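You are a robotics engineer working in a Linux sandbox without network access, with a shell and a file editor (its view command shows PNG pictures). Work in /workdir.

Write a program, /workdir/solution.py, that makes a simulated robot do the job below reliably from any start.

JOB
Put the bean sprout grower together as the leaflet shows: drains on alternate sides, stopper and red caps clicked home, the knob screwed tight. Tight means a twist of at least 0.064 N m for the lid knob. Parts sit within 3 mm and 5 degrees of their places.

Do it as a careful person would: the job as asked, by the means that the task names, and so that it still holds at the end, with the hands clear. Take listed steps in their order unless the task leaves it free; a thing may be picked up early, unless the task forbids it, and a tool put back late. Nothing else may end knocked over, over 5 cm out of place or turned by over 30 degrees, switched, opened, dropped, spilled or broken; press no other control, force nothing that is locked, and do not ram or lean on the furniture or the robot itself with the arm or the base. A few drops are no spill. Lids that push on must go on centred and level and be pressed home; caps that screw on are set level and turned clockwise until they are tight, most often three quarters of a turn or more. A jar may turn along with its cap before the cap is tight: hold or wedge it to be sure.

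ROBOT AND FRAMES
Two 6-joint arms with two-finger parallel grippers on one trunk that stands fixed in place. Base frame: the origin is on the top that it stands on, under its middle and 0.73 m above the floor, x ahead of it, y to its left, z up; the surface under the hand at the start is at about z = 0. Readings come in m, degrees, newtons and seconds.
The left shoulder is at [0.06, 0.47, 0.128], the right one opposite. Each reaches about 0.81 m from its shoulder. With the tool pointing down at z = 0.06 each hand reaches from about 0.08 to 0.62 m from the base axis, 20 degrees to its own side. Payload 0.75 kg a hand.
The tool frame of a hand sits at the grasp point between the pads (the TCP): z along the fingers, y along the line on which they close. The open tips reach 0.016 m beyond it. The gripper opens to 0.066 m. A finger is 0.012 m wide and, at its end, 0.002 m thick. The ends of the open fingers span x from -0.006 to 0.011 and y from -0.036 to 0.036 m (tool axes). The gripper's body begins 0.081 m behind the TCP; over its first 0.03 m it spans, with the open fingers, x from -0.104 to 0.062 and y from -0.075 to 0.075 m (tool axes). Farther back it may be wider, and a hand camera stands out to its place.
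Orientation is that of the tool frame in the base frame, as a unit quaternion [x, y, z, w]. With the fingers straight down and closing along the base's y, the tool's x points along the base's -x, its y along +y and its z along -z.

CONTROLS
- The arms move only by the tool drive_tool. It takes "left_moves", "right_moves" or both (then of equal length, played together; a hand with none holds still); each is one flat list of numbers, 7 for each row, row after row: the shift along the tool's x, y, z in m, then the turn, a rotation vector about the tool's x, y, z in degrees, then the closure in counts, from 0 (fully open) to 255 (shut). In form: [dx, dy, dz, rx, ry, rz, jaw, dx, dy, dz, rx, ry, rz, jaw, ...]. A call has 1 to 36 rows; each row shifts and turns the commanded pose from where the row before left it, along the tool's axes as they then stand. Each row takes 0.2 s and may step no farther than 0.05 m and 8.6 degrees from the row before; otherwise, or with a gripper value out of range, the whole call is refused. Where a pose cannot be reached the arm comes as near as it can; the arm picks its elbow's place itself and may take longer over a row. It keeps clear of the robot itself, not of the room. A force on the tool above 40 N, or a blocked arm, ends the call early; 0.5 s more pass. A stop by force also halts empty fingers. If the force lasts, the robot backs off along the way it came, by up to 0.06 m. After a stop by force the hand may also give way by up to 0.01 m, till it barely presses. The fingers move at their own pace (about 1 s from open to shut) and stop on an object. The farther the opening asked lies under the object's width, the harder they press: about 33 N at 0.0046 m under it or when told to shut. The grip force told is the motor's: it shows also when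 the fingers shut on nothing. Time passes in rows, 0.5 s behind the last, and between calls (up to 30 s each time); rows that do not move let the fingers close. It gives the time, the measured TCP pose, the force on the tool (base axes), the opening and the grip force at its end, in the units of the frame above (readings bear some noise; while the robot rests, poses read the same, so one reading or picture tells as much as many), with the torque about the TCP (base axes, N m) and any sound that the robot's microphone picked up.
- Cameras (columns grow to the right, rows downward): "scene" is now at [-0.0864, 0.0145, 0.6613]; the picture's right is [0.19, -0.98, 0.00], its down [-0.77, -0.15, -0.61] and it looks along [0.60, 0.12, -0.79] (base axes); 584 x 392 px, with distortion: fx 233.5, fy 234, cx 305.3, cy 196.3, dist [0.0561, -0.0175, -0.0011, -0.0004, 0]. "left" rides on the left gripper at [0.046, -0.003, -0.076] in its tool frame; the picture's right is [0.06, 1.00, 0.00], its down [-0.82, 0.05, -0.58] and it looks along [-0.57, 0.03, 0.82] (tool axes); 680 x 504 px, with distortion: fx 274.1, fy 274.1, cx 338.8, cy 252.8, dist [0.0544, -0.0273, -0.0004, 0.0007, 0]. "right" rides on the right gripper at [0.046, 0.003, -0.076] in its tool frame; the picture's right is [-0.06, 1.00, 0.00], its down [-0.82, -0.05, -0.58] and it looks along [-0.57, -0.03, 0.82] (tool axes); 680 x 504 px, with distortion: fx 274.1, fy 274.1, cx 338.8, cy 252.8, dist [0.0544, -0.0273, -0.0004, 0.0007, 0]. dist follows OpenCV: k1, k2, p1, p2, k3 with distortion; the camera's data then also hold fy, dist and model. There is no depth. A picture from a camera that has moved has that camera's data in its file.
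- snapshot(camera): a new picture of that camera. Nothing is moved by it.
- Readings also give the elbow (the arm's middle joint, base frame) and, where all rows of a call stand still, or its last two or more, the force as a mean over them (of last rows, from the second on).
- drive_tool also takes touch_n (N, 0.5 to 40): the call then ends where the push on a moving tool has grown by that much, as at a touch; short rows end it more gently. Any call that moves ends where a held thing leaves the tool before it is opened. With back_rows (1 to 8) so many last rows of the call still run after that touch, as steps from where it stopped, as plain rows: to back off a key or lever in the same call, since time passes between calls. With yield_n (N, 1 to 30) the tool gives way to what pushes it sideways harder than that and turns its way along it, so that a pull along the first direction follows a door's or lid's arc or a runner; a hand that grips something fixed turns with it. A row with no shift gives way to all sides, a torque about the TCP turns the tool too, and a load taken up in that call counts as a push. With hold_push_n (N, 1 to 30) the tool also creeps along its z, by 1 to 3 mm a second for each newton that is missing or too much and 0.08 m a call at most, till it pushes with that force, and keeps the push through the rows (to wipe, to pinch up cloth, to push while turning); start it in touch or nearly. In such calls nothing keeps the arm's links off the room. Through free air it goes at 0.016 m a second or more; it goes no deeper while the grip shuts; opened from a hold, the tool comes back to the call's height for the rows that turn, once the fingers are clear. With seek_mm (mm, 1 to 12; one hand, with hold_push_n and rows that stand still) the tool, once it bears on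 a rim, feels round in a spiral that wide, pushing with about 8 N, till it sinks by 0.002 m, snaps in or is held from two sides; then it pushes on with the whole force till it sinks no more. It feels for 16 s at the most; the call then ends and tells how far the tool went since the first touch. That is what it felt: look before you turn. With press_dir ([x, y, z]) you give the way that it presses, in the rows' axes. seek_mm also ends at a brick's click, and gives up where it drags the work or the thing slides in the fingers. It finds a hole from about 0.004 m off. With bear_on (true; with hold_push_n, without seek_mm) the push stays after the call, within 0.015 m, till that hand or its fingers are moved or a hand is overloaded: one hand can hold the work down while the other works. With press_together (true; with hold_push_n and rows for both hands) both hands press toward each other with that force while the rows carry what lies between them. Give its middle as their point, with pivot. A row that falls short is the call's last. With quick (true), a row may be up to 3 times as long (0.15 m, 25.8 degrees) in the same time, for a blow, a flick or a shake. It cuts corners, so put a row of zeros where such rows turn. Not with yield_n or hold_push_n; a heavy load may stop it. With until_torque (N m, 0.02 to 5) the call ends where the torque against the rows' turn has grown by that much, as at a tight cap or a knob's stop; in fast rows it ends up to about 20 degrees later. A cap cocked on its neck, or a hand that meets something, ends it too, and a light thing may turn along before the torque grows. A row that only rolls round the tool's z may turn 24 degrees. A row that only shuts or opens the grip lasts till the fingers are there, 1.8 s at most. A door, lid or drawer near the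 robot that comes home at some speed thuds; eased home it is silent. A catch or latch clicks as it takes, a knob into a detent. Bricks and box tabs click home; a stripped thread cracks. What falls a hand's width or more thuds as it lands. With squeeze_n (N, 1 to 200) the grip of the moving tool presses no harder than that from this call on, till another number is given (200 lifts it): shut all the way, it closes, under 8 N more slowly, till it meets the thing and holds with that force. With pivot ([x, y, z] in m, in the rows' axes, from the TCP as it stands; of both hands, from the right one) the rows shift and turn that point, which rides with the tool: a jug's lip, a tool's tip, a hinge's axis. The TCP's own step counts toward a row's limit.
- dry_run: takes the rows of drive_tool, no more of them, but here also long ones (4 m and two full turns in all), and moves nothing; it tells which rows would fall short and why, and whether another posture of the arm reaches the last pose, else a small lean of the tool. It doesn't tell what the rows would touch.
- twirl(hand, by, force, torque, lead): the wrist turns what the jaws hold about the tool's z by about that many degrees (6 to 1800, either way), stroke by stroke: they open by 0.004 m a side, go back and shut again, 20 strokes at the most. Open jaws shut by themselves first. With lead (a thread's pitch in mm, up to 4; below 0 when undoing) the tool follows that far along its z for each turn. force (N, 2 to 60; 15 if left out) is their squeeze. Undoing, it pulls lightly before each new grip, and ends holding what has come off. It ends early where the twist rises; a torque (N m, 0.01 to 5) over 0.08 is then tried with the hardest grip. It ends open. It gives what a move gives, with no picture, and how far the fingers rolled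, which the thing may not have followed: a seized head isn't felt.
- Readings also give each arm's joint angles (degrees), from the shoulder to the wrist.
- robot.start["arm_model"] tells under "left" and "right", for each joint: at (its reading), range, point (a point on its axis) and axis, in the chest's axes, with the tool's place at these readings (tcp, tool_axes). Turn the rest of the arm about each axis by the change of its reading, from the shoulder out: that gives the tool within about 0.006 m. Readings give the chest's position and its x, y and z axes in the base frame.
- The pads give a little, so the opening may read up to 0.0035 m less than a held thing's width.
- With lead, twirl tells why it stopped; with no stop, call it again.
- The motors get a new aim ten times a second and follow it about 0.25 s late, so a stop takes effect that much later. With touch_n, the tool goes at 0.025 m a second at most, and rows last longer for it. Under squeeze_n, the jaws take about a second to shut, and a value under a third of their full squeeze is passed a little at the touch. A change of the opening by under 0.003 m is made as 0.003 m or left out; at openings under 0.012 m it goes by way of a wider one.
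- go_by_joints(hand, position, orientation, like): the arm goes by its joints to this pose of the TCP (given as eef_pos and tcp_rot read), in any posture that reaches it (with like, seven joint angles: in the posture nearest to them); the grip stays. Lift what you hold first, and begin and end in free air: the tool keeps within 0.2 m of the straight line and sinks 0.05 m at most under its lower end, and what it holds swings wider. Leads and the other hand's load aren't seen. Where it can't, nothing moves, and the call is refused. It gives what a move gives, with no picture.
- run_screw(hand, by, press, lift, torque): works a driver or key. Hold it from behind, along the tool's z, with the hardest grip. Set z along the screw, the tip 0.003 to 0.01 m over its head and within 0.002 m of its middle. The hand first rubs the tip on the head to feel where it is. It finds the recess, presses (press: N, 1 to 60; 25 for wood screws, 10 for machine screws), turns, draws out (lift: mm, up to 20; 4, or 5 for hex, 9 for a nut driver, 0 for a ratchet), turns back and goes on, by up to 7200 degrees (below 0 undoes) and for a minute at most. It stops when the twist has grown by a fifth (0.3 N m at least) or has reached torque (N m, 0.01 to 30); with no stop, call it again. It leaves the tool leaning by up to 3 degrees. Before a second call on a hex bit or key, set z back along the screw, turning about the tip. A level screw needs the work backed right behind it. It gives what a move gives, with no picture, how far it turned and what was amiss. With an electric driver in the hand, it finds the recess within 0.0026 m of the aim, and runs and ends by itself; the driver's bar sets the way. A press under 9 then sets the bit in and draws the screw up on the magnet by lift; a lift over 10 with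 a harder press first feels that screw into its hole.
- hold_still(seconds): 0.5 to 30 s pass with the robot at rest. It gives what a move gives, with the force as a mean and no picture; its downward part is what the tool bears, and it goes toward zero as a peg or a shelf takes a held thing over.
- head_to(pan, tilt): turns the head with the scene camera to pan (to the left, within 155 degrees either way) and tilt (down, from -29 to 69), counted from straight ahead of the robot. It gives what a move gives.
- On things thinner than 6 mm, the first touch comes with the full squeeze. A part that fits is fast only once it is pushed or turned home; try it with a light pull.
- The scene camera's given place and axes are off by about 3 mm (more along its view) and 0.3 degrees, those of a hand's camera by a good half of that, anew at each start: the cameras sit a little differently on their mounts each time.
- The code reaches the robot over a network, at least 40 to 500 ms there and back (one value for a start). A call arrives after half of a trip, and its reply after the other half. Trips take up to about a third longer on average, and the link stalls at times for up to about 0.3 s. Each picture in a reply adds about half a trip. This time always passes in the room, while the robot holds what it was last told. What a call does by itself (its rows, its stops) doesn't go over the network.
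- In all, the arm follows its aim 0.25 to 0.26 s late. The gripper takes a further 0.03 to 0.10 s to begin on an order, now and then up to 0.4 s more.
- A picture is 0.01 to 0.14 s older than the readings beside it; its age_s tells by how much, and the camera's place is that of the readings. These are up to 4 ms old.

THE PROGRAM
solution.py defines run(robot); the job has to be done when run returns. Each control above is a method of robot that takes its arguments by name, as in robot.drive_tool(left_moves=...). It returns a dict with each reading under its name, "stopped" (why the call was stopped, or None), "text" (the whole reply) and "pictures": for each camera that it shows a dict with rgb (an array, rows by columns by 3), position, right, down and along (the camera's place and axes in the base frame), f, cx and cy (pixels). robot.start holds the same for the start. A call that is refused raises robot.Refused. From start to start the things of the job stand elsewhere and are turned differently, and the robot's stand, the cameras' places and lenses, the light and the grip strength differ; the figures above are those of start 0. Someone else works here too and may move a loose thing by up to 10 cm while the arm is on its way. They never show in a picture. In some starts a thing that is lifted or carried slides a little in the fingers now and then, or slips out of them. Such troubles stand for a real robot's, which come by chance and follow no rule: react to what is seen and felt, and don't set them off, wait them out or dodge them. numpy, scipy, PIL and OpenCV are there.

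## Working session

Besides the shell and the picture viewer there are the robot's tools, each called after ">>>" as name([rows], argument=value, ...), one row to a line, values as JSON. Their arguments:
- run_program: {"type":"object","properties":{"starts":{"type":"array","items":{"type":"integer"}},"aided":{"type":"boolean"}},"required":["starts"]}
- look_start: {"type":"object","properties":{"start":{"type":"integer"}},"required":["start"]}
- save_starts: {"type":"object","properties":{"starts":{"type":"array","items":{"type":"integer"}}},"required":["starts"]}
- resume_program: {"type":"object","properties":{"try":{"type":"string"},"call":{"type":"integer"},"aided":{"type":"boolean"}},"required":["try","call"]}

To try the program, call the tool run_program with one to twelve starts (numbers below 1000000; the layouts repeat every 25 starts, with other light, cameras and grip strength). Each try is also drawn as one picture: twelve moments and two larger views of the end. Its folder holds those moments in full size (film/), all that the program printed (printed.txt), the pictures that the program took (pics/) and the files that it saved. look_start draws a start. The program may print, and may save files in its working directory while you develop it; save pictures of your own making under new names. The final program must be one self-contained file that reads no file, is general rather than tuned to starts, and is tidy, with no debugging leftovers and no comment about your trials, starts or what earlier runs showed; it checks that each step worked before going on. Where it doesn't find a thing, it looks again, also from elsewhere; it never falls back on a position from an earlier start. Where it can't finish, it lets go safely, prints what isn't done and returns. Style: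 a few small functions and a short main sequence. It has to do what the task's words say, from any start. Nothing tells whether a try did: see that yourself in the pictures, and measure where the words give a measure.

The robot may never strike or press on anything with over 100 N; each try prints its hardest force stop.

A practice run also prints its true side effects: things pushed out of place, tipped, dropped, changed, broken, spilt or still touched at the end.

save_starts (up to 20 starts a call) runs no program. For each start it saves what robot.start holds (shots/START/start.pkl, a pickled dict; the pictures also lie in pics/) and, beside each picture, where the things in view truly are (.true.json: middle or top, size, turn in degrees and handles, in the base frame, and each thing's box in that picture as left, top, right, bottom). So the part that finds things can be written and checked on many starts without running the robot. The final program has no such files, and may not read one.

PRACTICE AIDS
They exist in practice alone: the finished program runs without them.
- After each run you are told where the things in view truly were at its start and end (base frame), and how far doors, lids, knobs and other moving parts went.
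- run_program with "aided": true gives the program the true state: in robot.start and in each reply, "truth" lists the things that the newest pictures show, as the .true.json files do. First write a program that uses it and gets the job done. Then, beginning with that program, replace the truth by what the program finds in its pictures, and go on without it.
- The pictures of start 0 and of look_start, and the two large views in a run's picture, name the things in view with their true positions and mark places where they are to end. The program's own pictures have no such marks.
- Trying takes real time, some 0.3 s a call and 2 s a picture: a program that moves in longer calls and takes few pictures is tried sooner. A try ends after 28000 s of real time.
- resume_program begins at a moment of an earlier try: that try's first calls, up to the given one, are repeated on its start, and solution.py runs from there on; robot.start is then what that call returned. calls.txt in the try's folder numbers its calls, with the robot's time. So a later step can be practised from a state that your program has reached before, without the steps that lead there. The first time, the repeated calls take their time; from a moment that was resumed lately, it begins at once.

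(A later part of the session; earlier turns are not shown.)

View /workdir/pics/a.png

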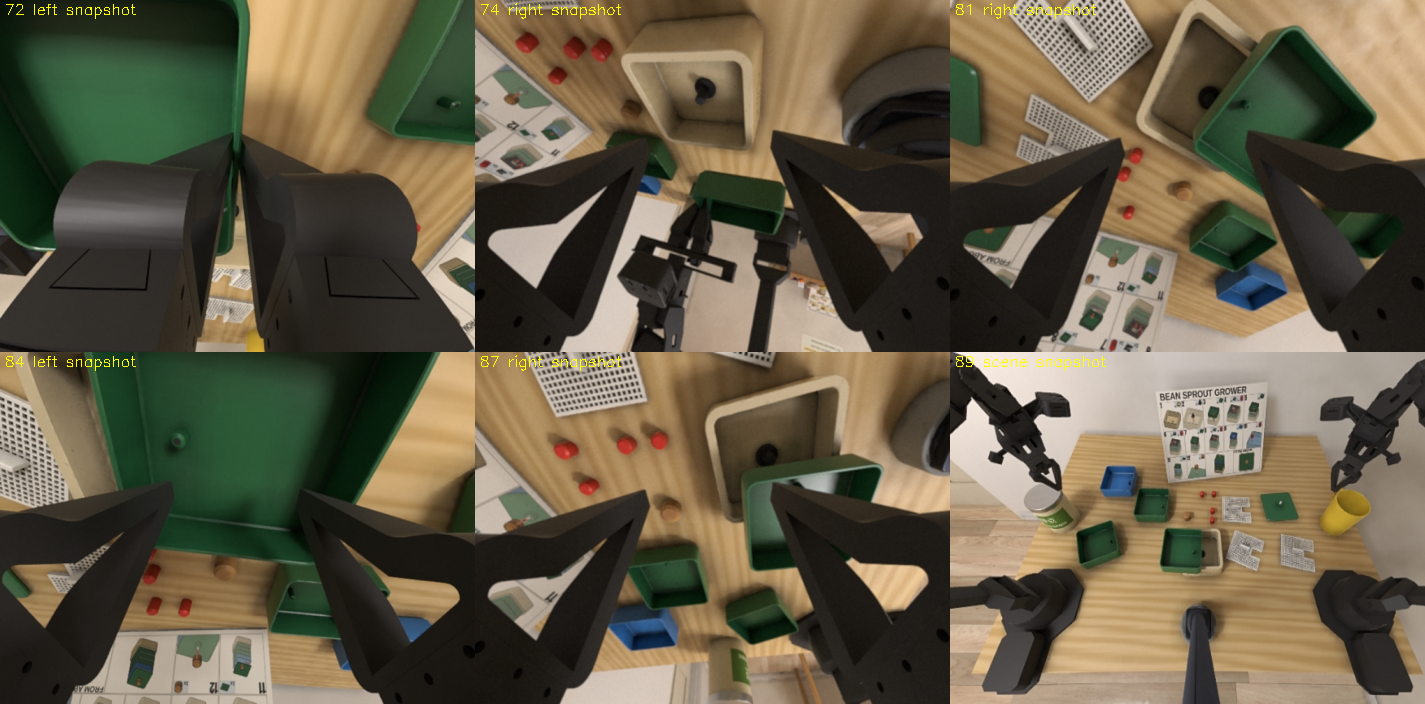

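```bash
cd /workdir; ls; wc -l src/*.py
```

```text
dev
pics
runs
shots
solution.py
src
start0
   60 src/a_geometry.py
  159 src/b_shapes.py
  298 src/c_vision.py
  148 src/d_kinematics.py
  255 src/e_arm.py
  225 src/f_bench.py
  168 src/g_job.py
  453 src/h_place.py
 1766 total
```

```bash
cd /workdir/src; cat f_bench.py g_job.py
```

```text
# ---------------------------------------------------------------- the bench

KIT = {BASIN: 1, LID: 1, BLUE: 1, MESH: 3, GREEN: 3, STOPPER: 1, CAP: 4, KNOB: 1}
CLUTTER_HEIGHT = 275
TRUNK = np.array([(0, 0, z, 40.0) for z in range(20, 700, 40)])


class Bench:
    """The robot and what it knows of the parts."""

    def __init__(self, robot):
        self.robot, self.head = robot, Camera(robot, "scene")
        self.left, self.right = self.arms = Arm(robot, "left"), Arm(robot, "right")
        self.parts, self.sightings, self.overviews = [], [], [self.head.picture(robot.start["pictures"]["scene"])]
        self.clutter, self.stands, self.stack, self.misses, self.random = [], [], [], [], np.random.default_rng(1)

    def other(self, arm):
        return self.right if arm is self.left else self.left

    def nearest_arm(self, point):
        return min(self.arms, key=lambda arm: norm(SHOULDERS[arm.side] - point))

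    def of(self, shape):
        return [part for part in self.parts if part.shape is shape]

    def loose(self, shape):
        """The parts of a kind still to be fitted; one that is in the way or askew on the stack comes first."""
        parts = [part for part in self.of(shape) if part not in self.stack]
        return [part for part in parts if part.z > 0 or part.in_the_way] or parts

    def solids(self, *but):
        return [(p.shape, p.T) for p in self.parts if p not in but] + [arm.fingers() for arm in self.arms]

    def map_clutter(self):
        """Marks, in each overview, what is neither table nor a part; wider, as its sides may look like table."""
        self.clutter = []
        self.stands += [(part.shape, part.T) for part in self.parts if not part.z]
        for picture in self.overviews:
            r, g, b = cv2.split(picture.smooth)
            mask = np.uint8(~((r > 1.15 * g) & (r < 1.5 * g) & (b < 0.6 * r) & (b > 0.3 * r)))
            for shape, T in self.stands:
                half, top = shape.half + 10, shape.height + 5
                corners = np.array(list(itertools.product((-half, half), (-half, half), (0, top))))
                cv2.fillConvexPoly(mask, cv2.convexHull(np.int32(picture.pixels(carry(T, corners)))), 0)
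            mask = cv2.morphologyEx(mask, cv2.MORPH_OPEN, np.ones((5, 5), np.uint8))
            mask = cv2.dilate(mask, np.ones((1, 21), np.uint8))
            self.clutter.append((picture, cv2.distanceTransform(1 - mask, cv2.DIST_L2, 3)))

    def clutter_gap(self, balls):
        """The gap between balls and clutter, which may be wherever a ball and its foot both show it."""
        gap = np.full(len(balls), -np.inf if self.clutter else np.inf)
        for (picture, distance), points in itertools.product(self.clutter, (balls[:, :3], balls[:, :3] * (1, 1, 0))):
            size = norm(points - picture.place[:3, 3], axis=1) / picture.shot["f"]
            gap = np.maximum(gap, sample(distance, picture.pixels(points)) * size - balls[:, 3])
        return gap

    def crowding(self, balls, ignore=(), others=None, berth=0):
        """A cost for how near balls come to the parts, to clutter and to other balls; the stack gets a berth."""
        centres, radii = balls[:, :3], balls[:, 3]
        gaps = [part.gap(balls) - berth * (part in self.stack) for part in self.parts if part not in ignore]
        lows = centres[:, 2] - radii
        gaps.append(np.maximum(self.clutter_gap(balls) + 4, lows - CLUTTER_HEIGHT).min())
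        gaps.append(lows[radii > 12].min(initial=99))
        robot = TRUNK if others is None else np.r_[TRUNK, others]
        gaps.append((norm(centres[:, None] - robot[:, :3], axis=2) - radii[:, None] - robot[:, 3]).min() - 15)
        return (np.maximum(12 - np.array(gaps), 0) ** 2).sum() / 30

    def hazard(self, arm, T, width=None, ignore=(), others=None):
        """A cost for holding the tool at a pose; over 10 is unfit."""
        margins = arm.margins(T)
        if margins.min() < 0:
            return 1000.0
        balls = arm.spheres(arm.camera.joints_for(T), width)
        return (np.maximum(14 - margins, 0) ** 2).sum() / 50 + self.crowding(balls, ignore, others)

    def travel(self, arm, T, ignore=(), descent=0):
        """Goes to a pose by the first way that is clear, which may end in a slow descent."""
        if arm.margins(T).min() < -6:
            raise Trouble(f"the {arm.side} arm does not reach far enough")
        above = lifted(arm, T, T[2, 3] + descent) if descent else T
        others, best = self.other(arm).spheres(self.other(arm).joints), None
        for via in detours(arm, above):
            stops = [arm.joints] + [arm.camera.joints_for(U) for U in via + [above]]
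            legs = [arm.line(a, b, 45) for a, b in zip(stops, stops[1:])]
            path = [joints for leg in legs for joints in leg + leg[-1:]]
            crowds = [self.crowding(arm.loaded(joints), ignore, others, 8) for joints in [arm.joints] + path]
            cost = sum(crowds[1:-2]) + len(path) / 4
            cost += np.maximum(abs(path - JOINT_LIMITS.mean(0)) - np.ptp(JOINT_LIMITS, axis=0) / 2, 0).sum()
            if best is None or cost < best[0]:
                best = cost, path, max(crowds) - max(crowds[0], crowds[-1])
            if cost < len(path) / 4 + 0.2:
                break
        _, path, worst = best
        note("  travel", arm.side, len(path), "cost %.1f" % (best[0] - len(path) / 4), "%.1f" % worst)
        if worst > 12:
            raise Trouble(f"the {arm.side} arm has no clear way")
        return arm.follow(path + arm.line(path[-1], arm.camera.joints_for(T), 8) if descent else path[:-1])

    def look(self, arm, target, distance, slant=(0, 20), others=None, near=None, screens=()):
        """A hand's picture of a target from a distance, at a slant from straight above."""
        best = 25, None
        near = arm.joints if near is None else near
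        for _ in range(400):
            bearing, roll, pitch, pan, lean = self.random.uniform((-180, -180, 15, -15, slant[0]),
                                                                  (180, 180, 19, 15, slant[1]))
            aim = pose(ry=pitch) @ pose(rx=pan)
            eye = (pose(*target, rz=bearing) @ pose(ry=lean) @ pose(z=distance, rz=roll - bearing)
                   @ DOWN @ aim)
            T = eye @ pose(*-arm.camera.mount[:3, 3])
            cost = tilt_of(T @ DOWN) / 20 + abs(arm.camera.joints_for(T) - near).max() / 60
            if cost < best[0]:
                cost += 10 * hidden(target + 0.8 * GREEN.balls[:, :3] * (1.8, 1.8, 0), eye[:3, 3], screens).mean()
                best = min(best, (cost + self.hazard(arm, T, OPEN, others=others), T), key=lambda b: b[0])
        note("  look", arm.side, "%.1f" % best[0])
        if best[1] is None:
            raise Trouble(f"the {arm.side} hand has no clear place to look from")
        arm.opening = OPEN
        self.travel(arm, best[1])
        return arm.camera.picture()

    def park(self, arm):
        """Takes an arm out of the other's way and of the scene camera's view."""
        side = np.sign(SHOULDERS[arm.side][1])
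        T = pose(270, side * 350, 290, rz=-side * 45) @ DOWN
        if norm((arm.tool - T)[:3, 3]) > 40:
            self.travel(arm, T)

    def vacant(self, shape, T):
        """Whether no known part stands where one of this kind is seen."""
        return all(apart(T, p.T) > 0.85 * (shape.half + p.shape.half) for p in self.parts)

    def add(self, shape, fits):
        """Takes up the parts found that are still missing."""
        for fit in fits:
            if self.vacant(shape, fit.T) and len(self.of(shape)) < KIT[shape]:
                self.parts.append(Part(shape, level(fit.T)))

    def views(self, around):
        """Pictures of ever more of the table: near a place, from the head, then patch by patch."""
        spots = [np.array([x, y, 0]) for x in (400, 220) for y in (0, 170, -170, 340, -340)]
        for spot in [around, None] + sorted(spots, key=lambda spot: norm(spot - around)):
            arm = None if spot is None else self.nearest_arm(spot)
            with contextlib.suppress(Trouble):
                for idle in self.arms:
                    if idle is not arm:
                        self.park(idle)
                yield self.head.picture() if arm is None else self.look(arm, spot, 290, (0, 35))

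    def hunt(self, shape, around):
        """Takes up a part of this kind that stands where none is known."""
        for picture in self.views(around * (1, 1, 0)):
            for fit in search(picture, shape, self.solids()):
                if self.vacant(shape, fit.T) and sum(apart(fit.T, T) < 10 for T in self.misses) < 2:
                    note("  hunted", shape.name, vector(fit.T), "score %.2f" % fit.score)
                    self.parts.append(Part(shape, level(fit.T)))
                    return self.map_clutter()
        raise Trouble(f"the {shape.name} is not to be seen")

    def seek(self, shape):
        """The loose parts of a kind; if none is known, the table is searched from its middle outward."""
        if not self.loose(shape):
            self.hunt(shape, np.array([350, 0, 0]))
        return self.loose(shape)

    def overview(self):
        """Finds the large parts with the scene camera."""
        picture = self.head.picture()
        self.overviews.append(picture)
        for shape in KIT:
            if not shape.round:
                self.add(shape, search(picture, shape, []))
        self.sightings += sight_parts(self.head, picture, self.parts, (1, 1, 1, 0.1, 0.1, 0.1), [])
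        self.map_clutter()

    def sight(self, arm, picture, spread):
        """Calibrates an arm by a picture of its camera."""
        self.sightings += sight_parts(arm.camera, picture, self.parts, spread, [arm.fingers()])
        calibrate(self.sightings)

    def survey(self):
        self.robot.head_to(pan=0, tilt=58)
        for arm in self.arms:
            arm.rest()
            self.park(arm)
        self.overview()
        basin, shots = self.seek(BASIN)[0].T[:3, 3], []
        for arm in self.arms:
            nearest = sorted((p.T[:3, 3] for p in self.parts), key=lambda at: -at[1] * SHOULDERS[arm.side][1])
            own = np.mean(nearest[:5], axis=0)
            views = [(own, 300, (0, 20), -90), (basin + (110, 0, 0), 310, (0, 20), 0),
                     (basin + (0, 0, 30), 240, (35, 45), 90), (own, 250, (0, 20), 130)]
            for k, (target, distance, slant, roll) in enumerate(views):
                with contextlib.suppress(Trouble):
                    picture = self.look(arm, target, distance, slant, near=np.r_[arm.joints[:5], roll])
                    self.sight(arm, picture, (7, 7, 7, 3, 3, 3) if k < 3 else (4, 4, 4, 1, 1, 1))
                    shots.append((arm, picture.shot))
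            self.park(arm)
        for shape in [shape for shape in KIT if len(self.of(shape)) < KIT[shape]]:
            fits = []
            for arm, shot in shots:
                picture = arm.camera.picture(shot)
                fingers = Fingers(OPEN), picture.place @ inv(arm.camera.mount)
                fits += search(picture, shape, self.solids() + [fingers])
            self.add(shape, sorted(fits, key=lambda fit: -fit.score * fit.count))
        self.map_clutter()


def lifted(arm, T, height):
    """A tool pose raised to a height, and drawn in as far as the arm's reach demands."""
    T = pose(z=height - T[2, 3]) @ T
    wrist = T[:3, 3] - HAND * T[:3, 2] - SHOULDERS[arm.side]
    room = np.sqrt(max(580 ** 2 - wrist[2] ** 2, 0))
    return pose(*(wrist[:2] * min(0, room / norm(wrist[:2]) - 1))) @ T


def detours(arm, T):
    """Lists of poses to pass on the way to a pose: none, ever higher ones, then some to the side."""
    yield []
    for rise in (0, 30, 60, 100, 150, 200):
        height = max(arm.tool[2, 3], T[2, 3]) + rise
        yield [lifted(arm, U, height) for U in (arm.tool, T) if U[2, 3] < height - 5]
    for rise, bearing in itertools.product((40, 120), range(0, 360, 45)):
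        middle = arm.camera.true_tool((arm.joints + arm.camera.joints_for(T)) / 2)
        middle[:3, 3] = (arm.tool + T)[:3, 3] / 2 + spin(2, bearing) @ (130, 0, 0)
        yield [lifted(arm, middle, middle[2, 3] + rise)]


# ---------------------------------------------------------------- taking parts

# For each kind: how high above its foot the fingers bite, and how wide it is there.
BITES = {BASIN: (39, 8), GREEN: (28, 2.2), BLUE: (28, 2.2), MESH: (17, 4.7), LID: (23, 22),
         COVER: (40, 28), CAP: (20.5, 16), KNOB: (16, 28), STOPPER: (27, 11)}
TIP = 8  # how far the bite lies beyond the TCP
LEANS = 0, 5, -5, 10, -10, 15, -15, 20, -20, 30, -30


def grips(shape):
    """The tool poses, in a part's frame, by which it can be held, each with its lean."""
    height, width = BITES[shape]
    if shape in (BASIN, *TRAYS):
        holds = [pose(rz=wall) @ pose(shape.half - 0.4 - width / 2, 0, height, rz=side)
                 for wall in range(0, 360, 90) for side in (90, -90)]
    else:
        holds = [pose(z=height, rz=yaw) for yaw in range(0, 360, 180 if shape is MESH else 15)]
    return [(hold @ DOWN @ pose(ry=lean) @ pose(z=-TIP), lean) for lean in LEANS for hold in holds]


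def upright(T):
    """A tool pose turned about its bite till it points straight down."""
    x, y, z = carry(T, np.array([0, 0, TIP]))
    return pose(x, y, z, rz=np.degrees(np.arctan2(-T[0, 1], T[1, 1]))) @ DOWN @ pose(z=-TIP)


def look_pose(part, grip):
    return pose(z=45 if part.shape.round else 70) @ part.T @ grip


def take_cost(bench, arm, part, grip):
    return (bench.hazard(arm, part.T @ grip, BITES[part.shape][1] + 18, [part])
            + bench.hazard(arm, look_pose(part, grip), OPEN, [part]))


def put_cost(bench, arm, part, T):
    ignore = [part] + [p for p in bench.stack if p.shape is MESH]
    poses = [T, pose(z=50) @ T] + [upright(T)] * part.shape.round
    return sum(bench.hazard(arm, U, BITES[part.shape][1] + 10, ignore) for U in poses) / 2


def stretch(T):
    """How far a pose is from the nearer and from the farther shoulder."""
    return sorted(norm((T[:3, 3] - shoulder)[:2]) for shoulder in SHOULDERS.values())


def leisure(part, base):
    """How well a part can wait: those near the stack and small ones that only one hand reaches cannot."""
    return min(apart(part.T, base.T), 200) / 10 - part.shape.round * np.clip(stretch(part.T)[1] - 600, 0, 90) / 12


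def alike(A, B):
    """Whether two grips bite at the same spot and in the same direction."""
    return apart(A, B) < 15 and abs(A[:3, 1] @ B[:3, 1]) > 0.8


def plan(bench, parts, base, place):
    """The easiest arm, part, grip and place on the base."""
    places = [place @ pose(rz=turn) for turn in range(0, 360, 15 if parts[0].shape.round else 360)]
    best = (np.inf,)
    for arm in bench.arms:
        puts = {}
        for part in sorted(parts, key=lambda part: leisure(part, base)):
            for grip, lean in grips(part.shape):
                cost = abs(lean) / 5 + leisure(part, base) + 8 * sum(alike(grip, g) for g in part.tried)
                cost += take_cost(bench, arm, part, grip) if cost < best[0] else np.inf
                for place in places if cost < min(best[0], 1000) else ():
                    key = (np.round(place @ grip, 2) + 0.0).tobytes()
                    if key not in puts:
                        puts[key] = put_cost(bench, arm, part, base.T @ place @ grip)
                    if cost + puts[key] < best[0]:
                        best = cost + puts[key], arm, part, grip, place
    if best[0] > 70:
        raise Unreachable(f"no hand can bring the {parts[0].shape.name} to its place")
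    note("plan", best[0], best[1].side, vector(best[2].T), "grip", yaw_of(best[3] @ DOWN), tilt_of(best[3] @ DOWN), "place", yaw_of(best[4]))
    return best[1:]


def find(bench, picture, part, prior, spread):
    """Whether a picture shows a part near a pose; if so, the part's pose is put right."""
    fit = locate(picture, part.shape, prior, spread, bench.solids(part))
    note("  find", part.shape.name, vector(inv(prior) @ fit.T), "share %.2f count %d score %.2f" % (fit.share, fit.count, fit.score))
    found = fit.share > (0.5 if part in bench.stack else 0.55) and fit.count > 14
    if found:
        part.T = fit.T
    return found


def find_standing(bench, picture, part):
    """Finds a part upright where it was, or else askew if it has been left loose on the stack."""
    spread = (4, 4, 0.7, 0.3, 0.3, 0.01) if part.shape.round else (4, 4, 2, 0.7, 0.7, 2)
    return (find(bench, picture, part, level(part.T, part.z), spread)
            or part.z > 0 and part not in bench.stack
            and find(bench, picture, part, level(part.T, part.z + 10), (6, 6, 10, 9, 9, 4)))


def replace(bench, part):
    """Searches for a loose part that is not where it was."""
    bench.parts.remove(part)
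    bench.misses.append(part.T)
    bench.hunt(part.shape, part.T[:3, 3])


def find_drain(bench, arm, tray):
    """Looks into a tray from above to see on which side its drain pipe stands."""
    near = arm.joints + 100 * WRIST[2] * -np.sign(arm.joints[5])
    picture = bench.look(arm, tray.T[:3, 3] + (0, 0, 20), 190, (0, 12), near=near)
    if not find_standing(bench, picture, tray):
        return replace(bench, tray)
    turn = pipe_turn(picture, tray.shape, tray.T, bench.solids(tray))
    if turn is not None:
        tray.T, tray.drain_known = tray.T @ pose(rz=turn), True


def look_at(bench, arm, part, grip):
    """Goes over a part and looks. True if it lies as was thought."""
    thought = part.T
    bench.travel(arm, look_pose(part, grip))
    if not find_standing(bench, arm.camera.picture(), part):
        replace(bench, part)
        return False
    return apart(part.T, thought) < 10 and abs(yaw_of(inv(thought) @ part.T)) < 8


def holds(arm, shape):
    """Whether the fingers stand as far apart as they do on a part."""
    width = BITES[shape][1]
    return abs(arm.width - width) < 1.2 + 0.1 * width


def take(arm, part, grip):
    """Grips a part that the hand has just looked at."""
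    T = (part.T if part.z else level(part.T, part.T[2, 3])) @ grip
    part.tried.append(grip)
    arm.opening = BITES[part.shape][1] + 19
    arm.move(pose(z=25) @ T, 20)
    for height, step, learn in ((9, 6, 0.8), (0.5, 4, 0.5)):
        arm.move(pose(z=height) @ T, step, learn=learn)
        note("  over grip", (arm.tool - T)[2, 3] - height)
        if (arm.tool - T)[2, 3] > height + 8:
            arm.rise(pose(z=70) @ T)
            raise Trouble(f"the fingers have met something over the {part.shape.name}")
    arm.settle(T, 2, 4)
    note("  at grip", vector(inv(T) @ arm.tool))
    arm.set_jaws(0)
    note("  closed", arm.width)
    arm.hold(part)
    part.home = part.home if part.z else level(part.T)
    if not holds(arm, part.shape):
        raise Trouble(f"the {part.shape.name} is not in the fingers")


def fetch(bench, shape, base, place):
    """Grips a part of a kind so that it can be put in a place on the base."""
    for _ in range(8):
        arm, part, grip, turned = plan(bench, bench.seek(shape), base, place)
        bench.park(bench.other(arm))
        arm.opening = OPEN
        if shape in TRAYS and not part.drain_known:
            find_drain(bench, arm, part)
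        elif look_at(bench, arm, part, grip):
            take(arm, part, grip)
            return arm, part, turned
    raise Trouble(f"no {shape.name} is seen well enough to be taken")
```

```bash
cd /workdir/src; cat h_place.py
```

```text
# ---------------------------------------------------------------- placing parts

# For each kind: how high over its seat it first meets the part below.
ENTRIES = {STOPPER: 9.5, CAP: 16, KNOB: 12}
GAP = 6
STROKE = 145
FINE = np.array([0.8, 0.8, 9, 1.3, 1.3, 0.5])


def find_base(bench, picture, base):
    """Whether a picture shows the top of the stack where it was. If it shows it elsewhere, that is noted."""
    before = level(base.T, base.z)
    found = find_standing(bench, picture, base)
    if not found:
        fits = [locate(picture, base.shape, pose(x, y) @ before, (18, 18, 2, 0.7, 0.7, 6), bench.solids(*bench.stack))
                for x in range(-100, 101, 40) for y in range(-100, 101, 40)]
        fit = max(fits, key=lambda fit: fit.share * fit.count)
        note("  stack search", vector(inv(before) @ fit.T), fit.share, fit.count)
        if fit.share > 0.7 and fit.count > 50:
            base.T = fit.T
    for part in bench.stack:
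        if part is not base:
            part.T = level(base.T, base.z) @ inv(before) @ part.T
    return found


def watch(bench, arm, picture, part):
    """Sees how a part lies in the hand."""
    spread = (2, 2, 1.5, 1.2, 1.2, 0.01) if part.shape.round else (3, 3, 3, 2, 2, 2)
    seen = any(find(bench, picture, part, arm.carried, np.multiply(spread, k)) for k in (1, 3, 6))
    if not (seen and holds(arm, part.shape)):
        raise Trouble(f"the {part.shape.name} is not seen in the hand")
    arm.hold(part)


def go_over(bench, arm, part, entry, gap):
    bench.travel(arm, arm.camera.true_tool(arm.poised(entry, gap)), [part], descent=24)


def let_go(arm):
    """Opens the fingers a little and lifts the hand. Fingers that meet a wall are first drawn up from it."""
    held, clear = arm.width, pose(z=56) @ arm.tool
    arm.set_jaws(held + 12)
    if arm.width < held + 9.5:
        note("  walled", held, arm.width)
        arm.set_jaws((held + arm.width) / 2)
        arm.move(pose(z=6) @ arm.tool, 3)
        arm.set_jaws(held + 7)
    arm.load = None
    arm.rise(clear)


def set_down(bench, arm, part, T):
    """Stands the part in the hand on the table."""
    go_over(bench, arm, part, T, 30)
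    arm.move(arm.holding_at(pose(z=-3) @ T), 5, learn=0)
    part.T, part.z = level(arm.carried), 0.0
    let_go(arm)


def post_watcher(bench, arm, part, base, place, entry):
    """Has the load wait beside the stack, and the free hand's camera look at the stack's top."""
    watcher = bench.other(arm)
    for _ in range(3):
        T = arm.holding_at(base.T @ entry)
        aside = (SHOULDERS[arm.side] - T[:3, 3]) * (0.28, 0.28, 0) + (0, 0, 30)
        way = [T, arm.holding_at(base.T @ place), pose(z=60) @ T, pose(*aside) @ T]
        bench.park(watcher)
        bench.travel(arm, way[-1], [part])
        if part.shape in TRAYS:
            watch(bench, arm, arm.camera.picture(), part)
        room = np.vstack([arm.loaded(arm.camera.joints_for(U)) for U in way])
        target = base.T[:3, 3] + (0, 0, base.shape.height + 10)
        part.T = arm.carried
        if find_base(bench, bench.look(watcher, target, 240, (40, 55), room, screens=[(Fingers(0), T)]), base):
            return watcher
    raise Trouble("the stack is not seen well")


def sits(part, goal):
    """Whether a part is seen at its goal, as nearly as a picture can tell."""
    miss = vector(inv(goal) @ part.T)
    note("  sits", miss, true_near(part.shape, part.T))
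    slack = 2 * (part.shape is MESH)
    return (np.array([norm(miss[:2]), abs(miss[2]), norm(miss[3:5]), abs(miss[5])]) - slack < (4, 2.3, 2, 4)).all()


def ease_in(bench, arm, watcher, part, inside):
    """Lowers a load past the rim. While an edge rests on the rim, it is shifted toward its low side."""
    for depth in (2, 4, 6, 7):
        arm.sink(inside[2, 3] - depth)
        find(bench, watcher.camera.picture(), part, arm.carried, (3, 3, 3, 4, 4, 1))
        miss = inv(inside) @ part.T
        note("  sunk", vector(miss), vector(inv(inside) @ arm.carried), true_near(part.shape, part.T))
        if miss[2, 3] + part.shape.half * abs(miss[2, :2]).sum() < 0.6 * NESTING:
            return True
        if tilt_of(miss) < 1:
            return False
        arm.trim(inside, np.r_[1.6 * miss[:2, 2] / norm(miss[:2, 2]), np.zeros(4)])
    return False


def line_up(bench, arm, watcher, part, entry):
    """Holds the load just over the pose in which it is to enter, as the watching camera shows it."""
    go_over(bench, arm, part, entry, GAP + 5)
    for _ in range(3):
        watch(bench, arm, watcher.camera.picture(), part)
        if (abs(arm.landing(arm.joints, entry)) < 1.2 * FINE).all():
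            break
        arm.aim(entry, GAP, FINE)
    note("  landing", arm.landing(arm.joints, entry), true_near(part.shape, part.T))


def leave_seated(bench, arm, watcher, part, goal):
    """Lets go, and sees with either hand's camera that the part sits."""
    let_go(arm)
    part.z = goal[2, 3]
    for looker in watcher, arm:
        if find(bench, looker.camera.picture(), part, goal, (2,) * 6) and sits(part, goal):
            part.last_look = looker, looker.tool, part.T
            return bench.park(watcher)
    raise Trouble(f"the {part.shape.name} does not sit")


def nest(bench, arm, part, base, place):
    """Sets a tray or the lid on the stack."""
    entry = place @ pose(z=NESTING)
    for _ in range(4):
        watcher = post_watcher(bench, arm, part, base, place, entry)
        line_up(bench, arm, watcher, part, base.T @ entry)
        if ease_in(bench, arm, watcher, part, base.T @ place):
            return leave_seated(bench, arm, watcher, part, base.T @ place)
        arm.follow(arm.line(arm.joints, arm.poised(base.T @ entry, 30), 8))
    raise Trouble(f"the {part.shape.name} does not go in")


def thread(arm, way):
    """Leads the load down through poses. If it is held up, it is drawn out by the way that it came."""
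    for leg in (way[1:3], way[3:]):
        arm.lead([arm.holding_at(T) for T in leg], 3, learn=0)
        note("  down", vector(inv(leg[-1]) @ arm.carried))
        if (arm.carried - leg[-1])[2, 3] > 9:
            back = [T for T in way[::-1] if T[2, 3] > arm.carried[2, 3]] + [pose(z=30) @ way[0]]
            arm.lead([arm.holding_at(T) for T in back], 6)
            return False
    return True


def slide_in(bench, arm, part, base, place):
    """Lays a mesh into a tray. It is a close fit, so it goes in aslant, the edge near the arm first."""
    side = np.sign(carry(inv(base.T @ place), SHOULDERS[arm.side])[0])
    way = [place @ pose(side * x, 0, z, ry=side * slant)
           for x, z, slant in ((-5, 50, 14), (-4.5, 42, 14), (1.5, 30, 14), (1.5, 18, 13), (0.5, 6, 4), (0, -1, 0))]
    for _ in range(3):
        watcher = post_watcher(bench, arm, part, base, place, way[0])
        line_up(bench, arm, watcher, part, base.T @ way[0])
        if thread(arm, [base.T @ T for T in way]):
            return leave_seated(bench, arm, watcher, part, base.T @ place)
    raise Trouble("the mesh does not go in")


def come_close(bench, arm, part, base, entry):
    """Holds a small part just over its entry on the base, by the camera of the hand that holds it."""
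    for _ in range(3):
        go_over(bench, arm, part, base.T @ entry, 45)
        picture = arm.camera.picture()
        watch(bench, arm, picture, part)
        if find_base(bench, picture, base):
            arm.follow(arm.line(arm.joints, arm.poised(base.T @ entry, GAP + 2), 8))
            return find_base(bench, arm.camera.picture(), base)
    raise Trouble("the stack is not seen well")


def dab(arm, entry):
    """Lowers the load lightly onto its entry. True if it sinks in."""
    arm.aim(entry, GAP, FINE * (0.8, 0.8, 1, 1.2, 1.2, 9))
    note("  landing", arm.landing(arm.joints, entry))
    arm.sink(entry[2, 3] - 8)
    return (entry - arm.carried)[2, 3] > 2.6


def slip_on(bench, arm, part, base, place):
    """Brings a small part into its hole or onto its peg.

    Forcing it would tilt it in the fingers, so where it bears on, the next likeliest spot is tried."""
    rise = pose(z=ENTRIES[part.shape])
    come_close(bench, arm, part, base, place @ rise)
    entry, spots = base.T @ place @ rise, np.mgrid[-3:3.1:0.5, -3:3.1:0.5].reshape(2, -1).T
    chances = np.exp(-0.5 * (((spots + (0.5, 0)) / (1.1, 0.8)) ** 2).sum(1))
    spots = spots @ upright(arm.tool)[:2, :2].T
    for _ in range(6):
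        sunk = dab(arm, pose(*spots[chances.argmax()]) @ entry)
        note("  dab", upright(arm.tool)[:3, :3].T @ (arm.carried - entry)[:3, 3], LOG[-1][arm.side + "_contact_force"])
        if sunk:
            arm.move(arm.holding_at(base.T @ place @ pose(z=-2)), 4, learn=0)
            note("  sunk", vector(inv(base.T @ place) @ arm.carried))
            break
        chances *= 1 - 0.9 * np.exp(-0.25 * norm(spots - (arm.carried - entry)[:2, 3], axis=1) ** 2)
        arm.follow(arm.line(arm.joints, arm.poised(entry, GAP + 2), 4))
    if not arm.snapped and (entry - arm.carried)[2, 3] < 4:
        raise Trouble(f"the {part.shape.name} does not go on")


def stance(arm, part, lower=0):
    """The tool pose, upright and centred, that grips a small part."""
    T = upright(arm.tool)
    T[:3, 3] = part.T[:3, 3] + (0, 0, BITES[part.shape][0] + TIP - lower)
    return T


def straighten(arm, part):
    """Lets go of a small part that stands on its peg, and grips it again from straight above."""
    part.T = arm.carried
    T = stance(arm, part)
    arm.bear(0)
    arm.set_jaws(BITES[part.shape][1] + 11)
    arm.move(T, 10)
    arm.settle(T, 3, 2)
    arm.centre(T)
    arm.set_jaws(0)
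    arm.hold(part)


def click_home(bench, arm, part, base, place):
    """Fits the stopper or a cap and pushes ever harder till it snaps in."""
    arm.snapped = False
    slip_on(bench, arm, part, base, place)
    if not arm.snapped and tilt_of(arm.tool @ DOWN) > 3:
        straighten(arm, part)
    with contextlib.suppress(Trouble):
        for _ in range(13):
            if not arm.snapped and apart(arm.carried, base.T @ place) < 7:
                arm.push(4)
                note("  push", vector(inv(base.T @ place) @ arm.carried), LOG[-1][arm.side + "_contact_force"])
    arm.bear(0)
    part.T, part.z = arm.carried, base.z + place[2, 3]
    let_go(arm)
    if not arm.snapped:
        raise Trouble(f"the {part.shape.name} does not snap in")


def wind_back(bench, arm, knob):
    """Grips the knob anew with the wrist wound back, centred as the hand's picture shows it."""
    arm.bear(6)
    arm.set_jaws(OPEN)
    for _ in range(4):
        joints = arm.camera.joints_for(stance(arm, knob, 2))
        arm.follow(arm.line(arm.joints, np.r_[joints[:5], -STROKE], 10), learn=0.6)
        find(bench, arm.camera.picture(), knob, level(knob.T, knob.T[2, 3]), (4, 4, 2, 0.3, 0.3, 0.01))
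        miss = (arm.tool - stance(arm, knob, 2))[:3, 3]
        note("  wound back", miss, knob.T[:3, 3], true_near(KNOB, knob.T))
        if norm(miss[:2]) < 7 and abs(miss[2]) < 4:
            break
    arm.centre(stance(arm, knob))
    note("  centred", (arm.tool - stance(arm, knob, 2))[:3, 3], tilt_of(arm.tool @ DOWN))
    arm.set_jaws(0)
    if not holds(arm, KNOB):
        raise Trouble("the knob is not in the fingers")


def screw_on(bench, arm, part, base, place):
    """Sets the knob on its stud and turns it, stroke by stroke, till a fresh grip finds it tight.

    The hand bears down on it all the while, or it would work the lid out of its seat."""
    arm.snapped, turned = False, 0
    slip_on(bench, arm, part, base, place)
    arm.load, part.T, part.z = None, arm.carried, base.z + place[2, 3]
    for _ in range(9):
        with contextlib.suppress(Trouble):
            wind_back(bench, arm, part)
            arm.bear(18)
            if turned > 360 and arm.twist(36, 2) and holds(arm, KNOB):
                note("  tight", arm.joints[5] + STROKE, LOG[-1][arm.side + "_ft_torque"], true_near(KNOB, part.T))
                arm.bear(6)
                return let_go(arm)
            arm.twist(STROKE - arm.joints[5], 8)
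            turned += (arm.joints[5] + STROKE) * holds(arm, KNOB)
            note("  twisted", turned, arm.width, arm.tool[:3, 3], true_near(KNOB, part.T))
    raise Stuck("the knob does not come tight")


def free_hands(bench):
    """Stands back what a hand still holds and parks both."""
    for arm in sorted(bench.arms, key=lambda arm: arm.opening > 0):
        part = arm.load
        if part is not None:
            part.T, part.z = level(arm.carried), 0.0
            if holds(arm, part.shape) and part.shape is not BASIN:
                arm.move(pose(z=45) @ arm.tool, 15)
                bench.park(bench.other(arm))
                set_down(bench, arm, part, part.home)
        if arm.opening == 0:
            let_go(arm)
    for arm in bench.arms:
        bench.park(arm)


def shift(bench, shape, margin, bother):
    """Stands a part of a kind on a spot with a free margin, where it is least bother."""
    def cost(T):
        return bench.crowding(carry_balls(T, shape.balls + (0, 0, margin, margin)), moving) + bother(T)

    moving = [part for part in bench.of(shape) if part.in_the_way]
    spot = min((pose(x, y, rz=-90) for x in range(70, 440, 15) for y in range(-300, 301, 15)), key=cost)
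    note("  shift", shape.name, vector(spot), cost(spot))
    arm, part, turned = fetch(bench, shape, Part(shape, spot), np.eye(4))
    arm.move(pose(z=30) @ arm.tool, 15)
    set_down(bench, arm, part, spot @ turned)


def put(bench, shape, base, place, fit):
    """Takes a part of a kind and fits it in a place on the base, trying anew if that fails."""
    note("=====", shape.name, bench.robot.n)
    failure = None
    for _ in range(6):
        try:
            if failure:
                free_hands(bench)
                top = base.T[:3, 3] + (0, 0, base.shape.height)
                with contextlib.suppress(Trouble):
                    find_base(bench, bench.look(bench.nearest_arm(top), top, 230, (10, 45)), base)
            if isinstance(failure, Unreachable):
                shift(bench, shape, 30, lambda T: stretch(T)[1] / 20 + max(170 - (T - base.T)[0, 3], 0) / 5)
            arm, part, turned = fetch(bench, shape, base, place)
            arm.move(pose(z=30) @ arm.tool, 15)
            fit(bench, arm, part, base, turned)
        except (Trouble, bench.robot.Refused) as trouble:
            failure = trouble
            print(f"Trying again: {trouble}.")
            note("  TROUBLE", trouble, bench.robot.n)
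        else:
            part.T, part.z = base.T @ turned, base.z + place[2, 3]
            bench.stack.append(part)
            return part
    raise Stuck(f"the {shape.name} is not in its place")


def still_sits(bench, lid):
    """Looks at the lid again from where it was seen to sit. True if it lies as low and as level as then."""
    def fit_near(T, spread):
        rim = BLUE, T @ pose(z=NESTING - BLUE.height)
        return locate(picture, COVER, T, spread, bench.solids(*bench.stack) + [rim])

    looker, tool, before = lid.last_look
    bench.park(bench.other(looker))
    bench.travel(looker, tool)
    picture = looker.camera.picture()
    fits = [fit_near(before @ pose(rz=turn), (12, 12, 4, 3, 3, 8)) for turn in range(-45, 45, 15)]
    fit = fit_near(max(fits, key=lambda fit: fit.share * fit.count).T, (2,) * 6)
    lid.T, miss = facing(fit.T), vector(inv(before) @ fit.T)
    note("  still sits", miss, fit.share, fit.count, true_near(LID, lid.T))
    return fit.share > 0.55 and abs(miss[2]) < 2 and norm(miss[3:5]) < 1.5


def close_up(bench, tray):
    """Puts on the lid and the knob. If the turning has brought the lid out, it is set back by the knob."""
    place = pose(z=tray.shape.height - NESTING, rz=180)
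    lid = put(bench, LID, tray, place, nest)
    knob = put(bench, KNOB, lid, pose(z=24), screw_on)
    if not still_sits(bench, lid):
        bench.stack = bench.stack[:-2]
        bench.parts.remove(knob)
        lid.shape = COVER
        put(bench, COVER, tray, place, nest)


def lane(basin, T):
    """Balls that fill the basin's way to a pose."""
    return np.vstack([carry_balls(U, BASIN.balls) for U in (T, level((T + basin.T) / 2))])


def work_spot(bench, basin):
    """A spot where both hands reach the top of the finished stack, with few parts in the way to it."""
    def cost(T):
        (near, far), balls = stretch(T), lane(basin, T)
        return (bench.crowding(balls + (0, 0, 8, 8), bench.parts)
                + sum(min(max(20 - part.gap(balls), 0) ** 2 / 30, 2) for part in bench.parts if part is not basin)
                + max(near - 480, 0) / 5 + max(far - 510, 0) / 20 + abs(T[0, 3] - 200) / 40)

    return min((pose(x, y, rz=yaw) for x in range(180, 330, 10) for y in range(-90, 91, 6)
                for yaw in (-90, yaw_of(basin.T))), key=cost)


def clear_way(bench):
    """Moves aside what lies between the basin and the spot for it, and tells that spot."""
    for _ in range(4):
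        basin = bench.seek(BASIN)[0]
        spot = work_spot(bench, basin)
        note("spot", vector(spot))
        part = min((part for part in bench.parts if part is not basin), key=lambda part: part.gap(lane(basin, spot)))
        if part.gap(lane(basin, spot)) > 12:
            return spot
        part.in_the_way = True
        with contextlib.suppress(Trouble):
            shift(bench, part.shape, 10, lambda T: apart(T, part.T) / 100
                  + max(30 - Part(part.shape, T).gap(lane(basin, spot)), 0))
        part.in_the_way = False
        free_hands(bench)
    return level(basin.T)


def slide_basin(bench, spot):
    """Slides the basin, which is too heavy to be lifted, to a spot. True if it is then seen there."""
    arm, basin, _ = fetch(bench, BASIN, Part(BASIN, spot), np.eye(4))
    way = [pose(z=10) @ arm.tool, arm.holding_at(pose(z=10) @ spot)]
    arm.lead(way + way[-1:], 5, learn=0)
    note("  drawn", vector(arm.carried), LOG[-1][arm.side + "_contact_force"], true_near(BASIN, arm.carried))
    arm.move(arm.holding_at(level(arm.carried)), 4, learn=0)
    basin.T = level(arm.carried)
    let_go(arm)
    return find(bench, arm.camera.picture(), basin, basin.T, (7, 7, 2, 0.7, 0.7, 5)) and apart(basin.T, spot) < 30


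def draw_near(bench):
    """Brings the basin to a handy spot, with its label to the robot. If that fails, it is used where it is."""
    for _ in range(3):
        try:
            if slide_basin(bench, clear_way(bench)):
                break
        except Trouble as trouble:
            print(f"Trying again: {trouble}.")
            note("  TROUBLE", trouble, bench.robot.n)
            free_hands(bench)
    return bench.seek(BASIN)[0]


# ---------------------------------------------------------------- the job

def assemble(bench):
    top = draw_near(bench)
    bench.stack = [top]
    put(bench, STOPPER, top, pose(z=3), click_home)
    for shape, turn in ((GREEN, 0), (GREEN, 180), (GREEN, 180), (BLUE, 180)):
        top = put(bench, shape, top, pose(z=top.shape.height - NESTING, rz=turn), nest)
        if shape is GREEN:
            put(bench, MESH, top, pose(z=FLOOR), slide_in)
        put(bench, CAP, top, pose(PIPE_X, 0, FLOOR), click_home)
    close_up(bench, top)


def run(robot):
    bench = Bench(robot)
    note(setattr(robot, "bench", bench))
    try:
        bench.survey()
        assemble(bench)
        print("The grower is put together.")
    except (Stuck, Trouble, robot.Refused) as trouble:
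        left = [f"{count} x {shape.name}" for shape in KIT
                if (count := KIT[shape] - sum(part.shape is shape for part in bench.stack))]
        print(f"Giving up: {trouble}. Not done: {', '.join(left) or 'the last look at the lid'}.")
    with contextlib.suppress(Trouble, robot.Refused):
        free_hands(bench)
```

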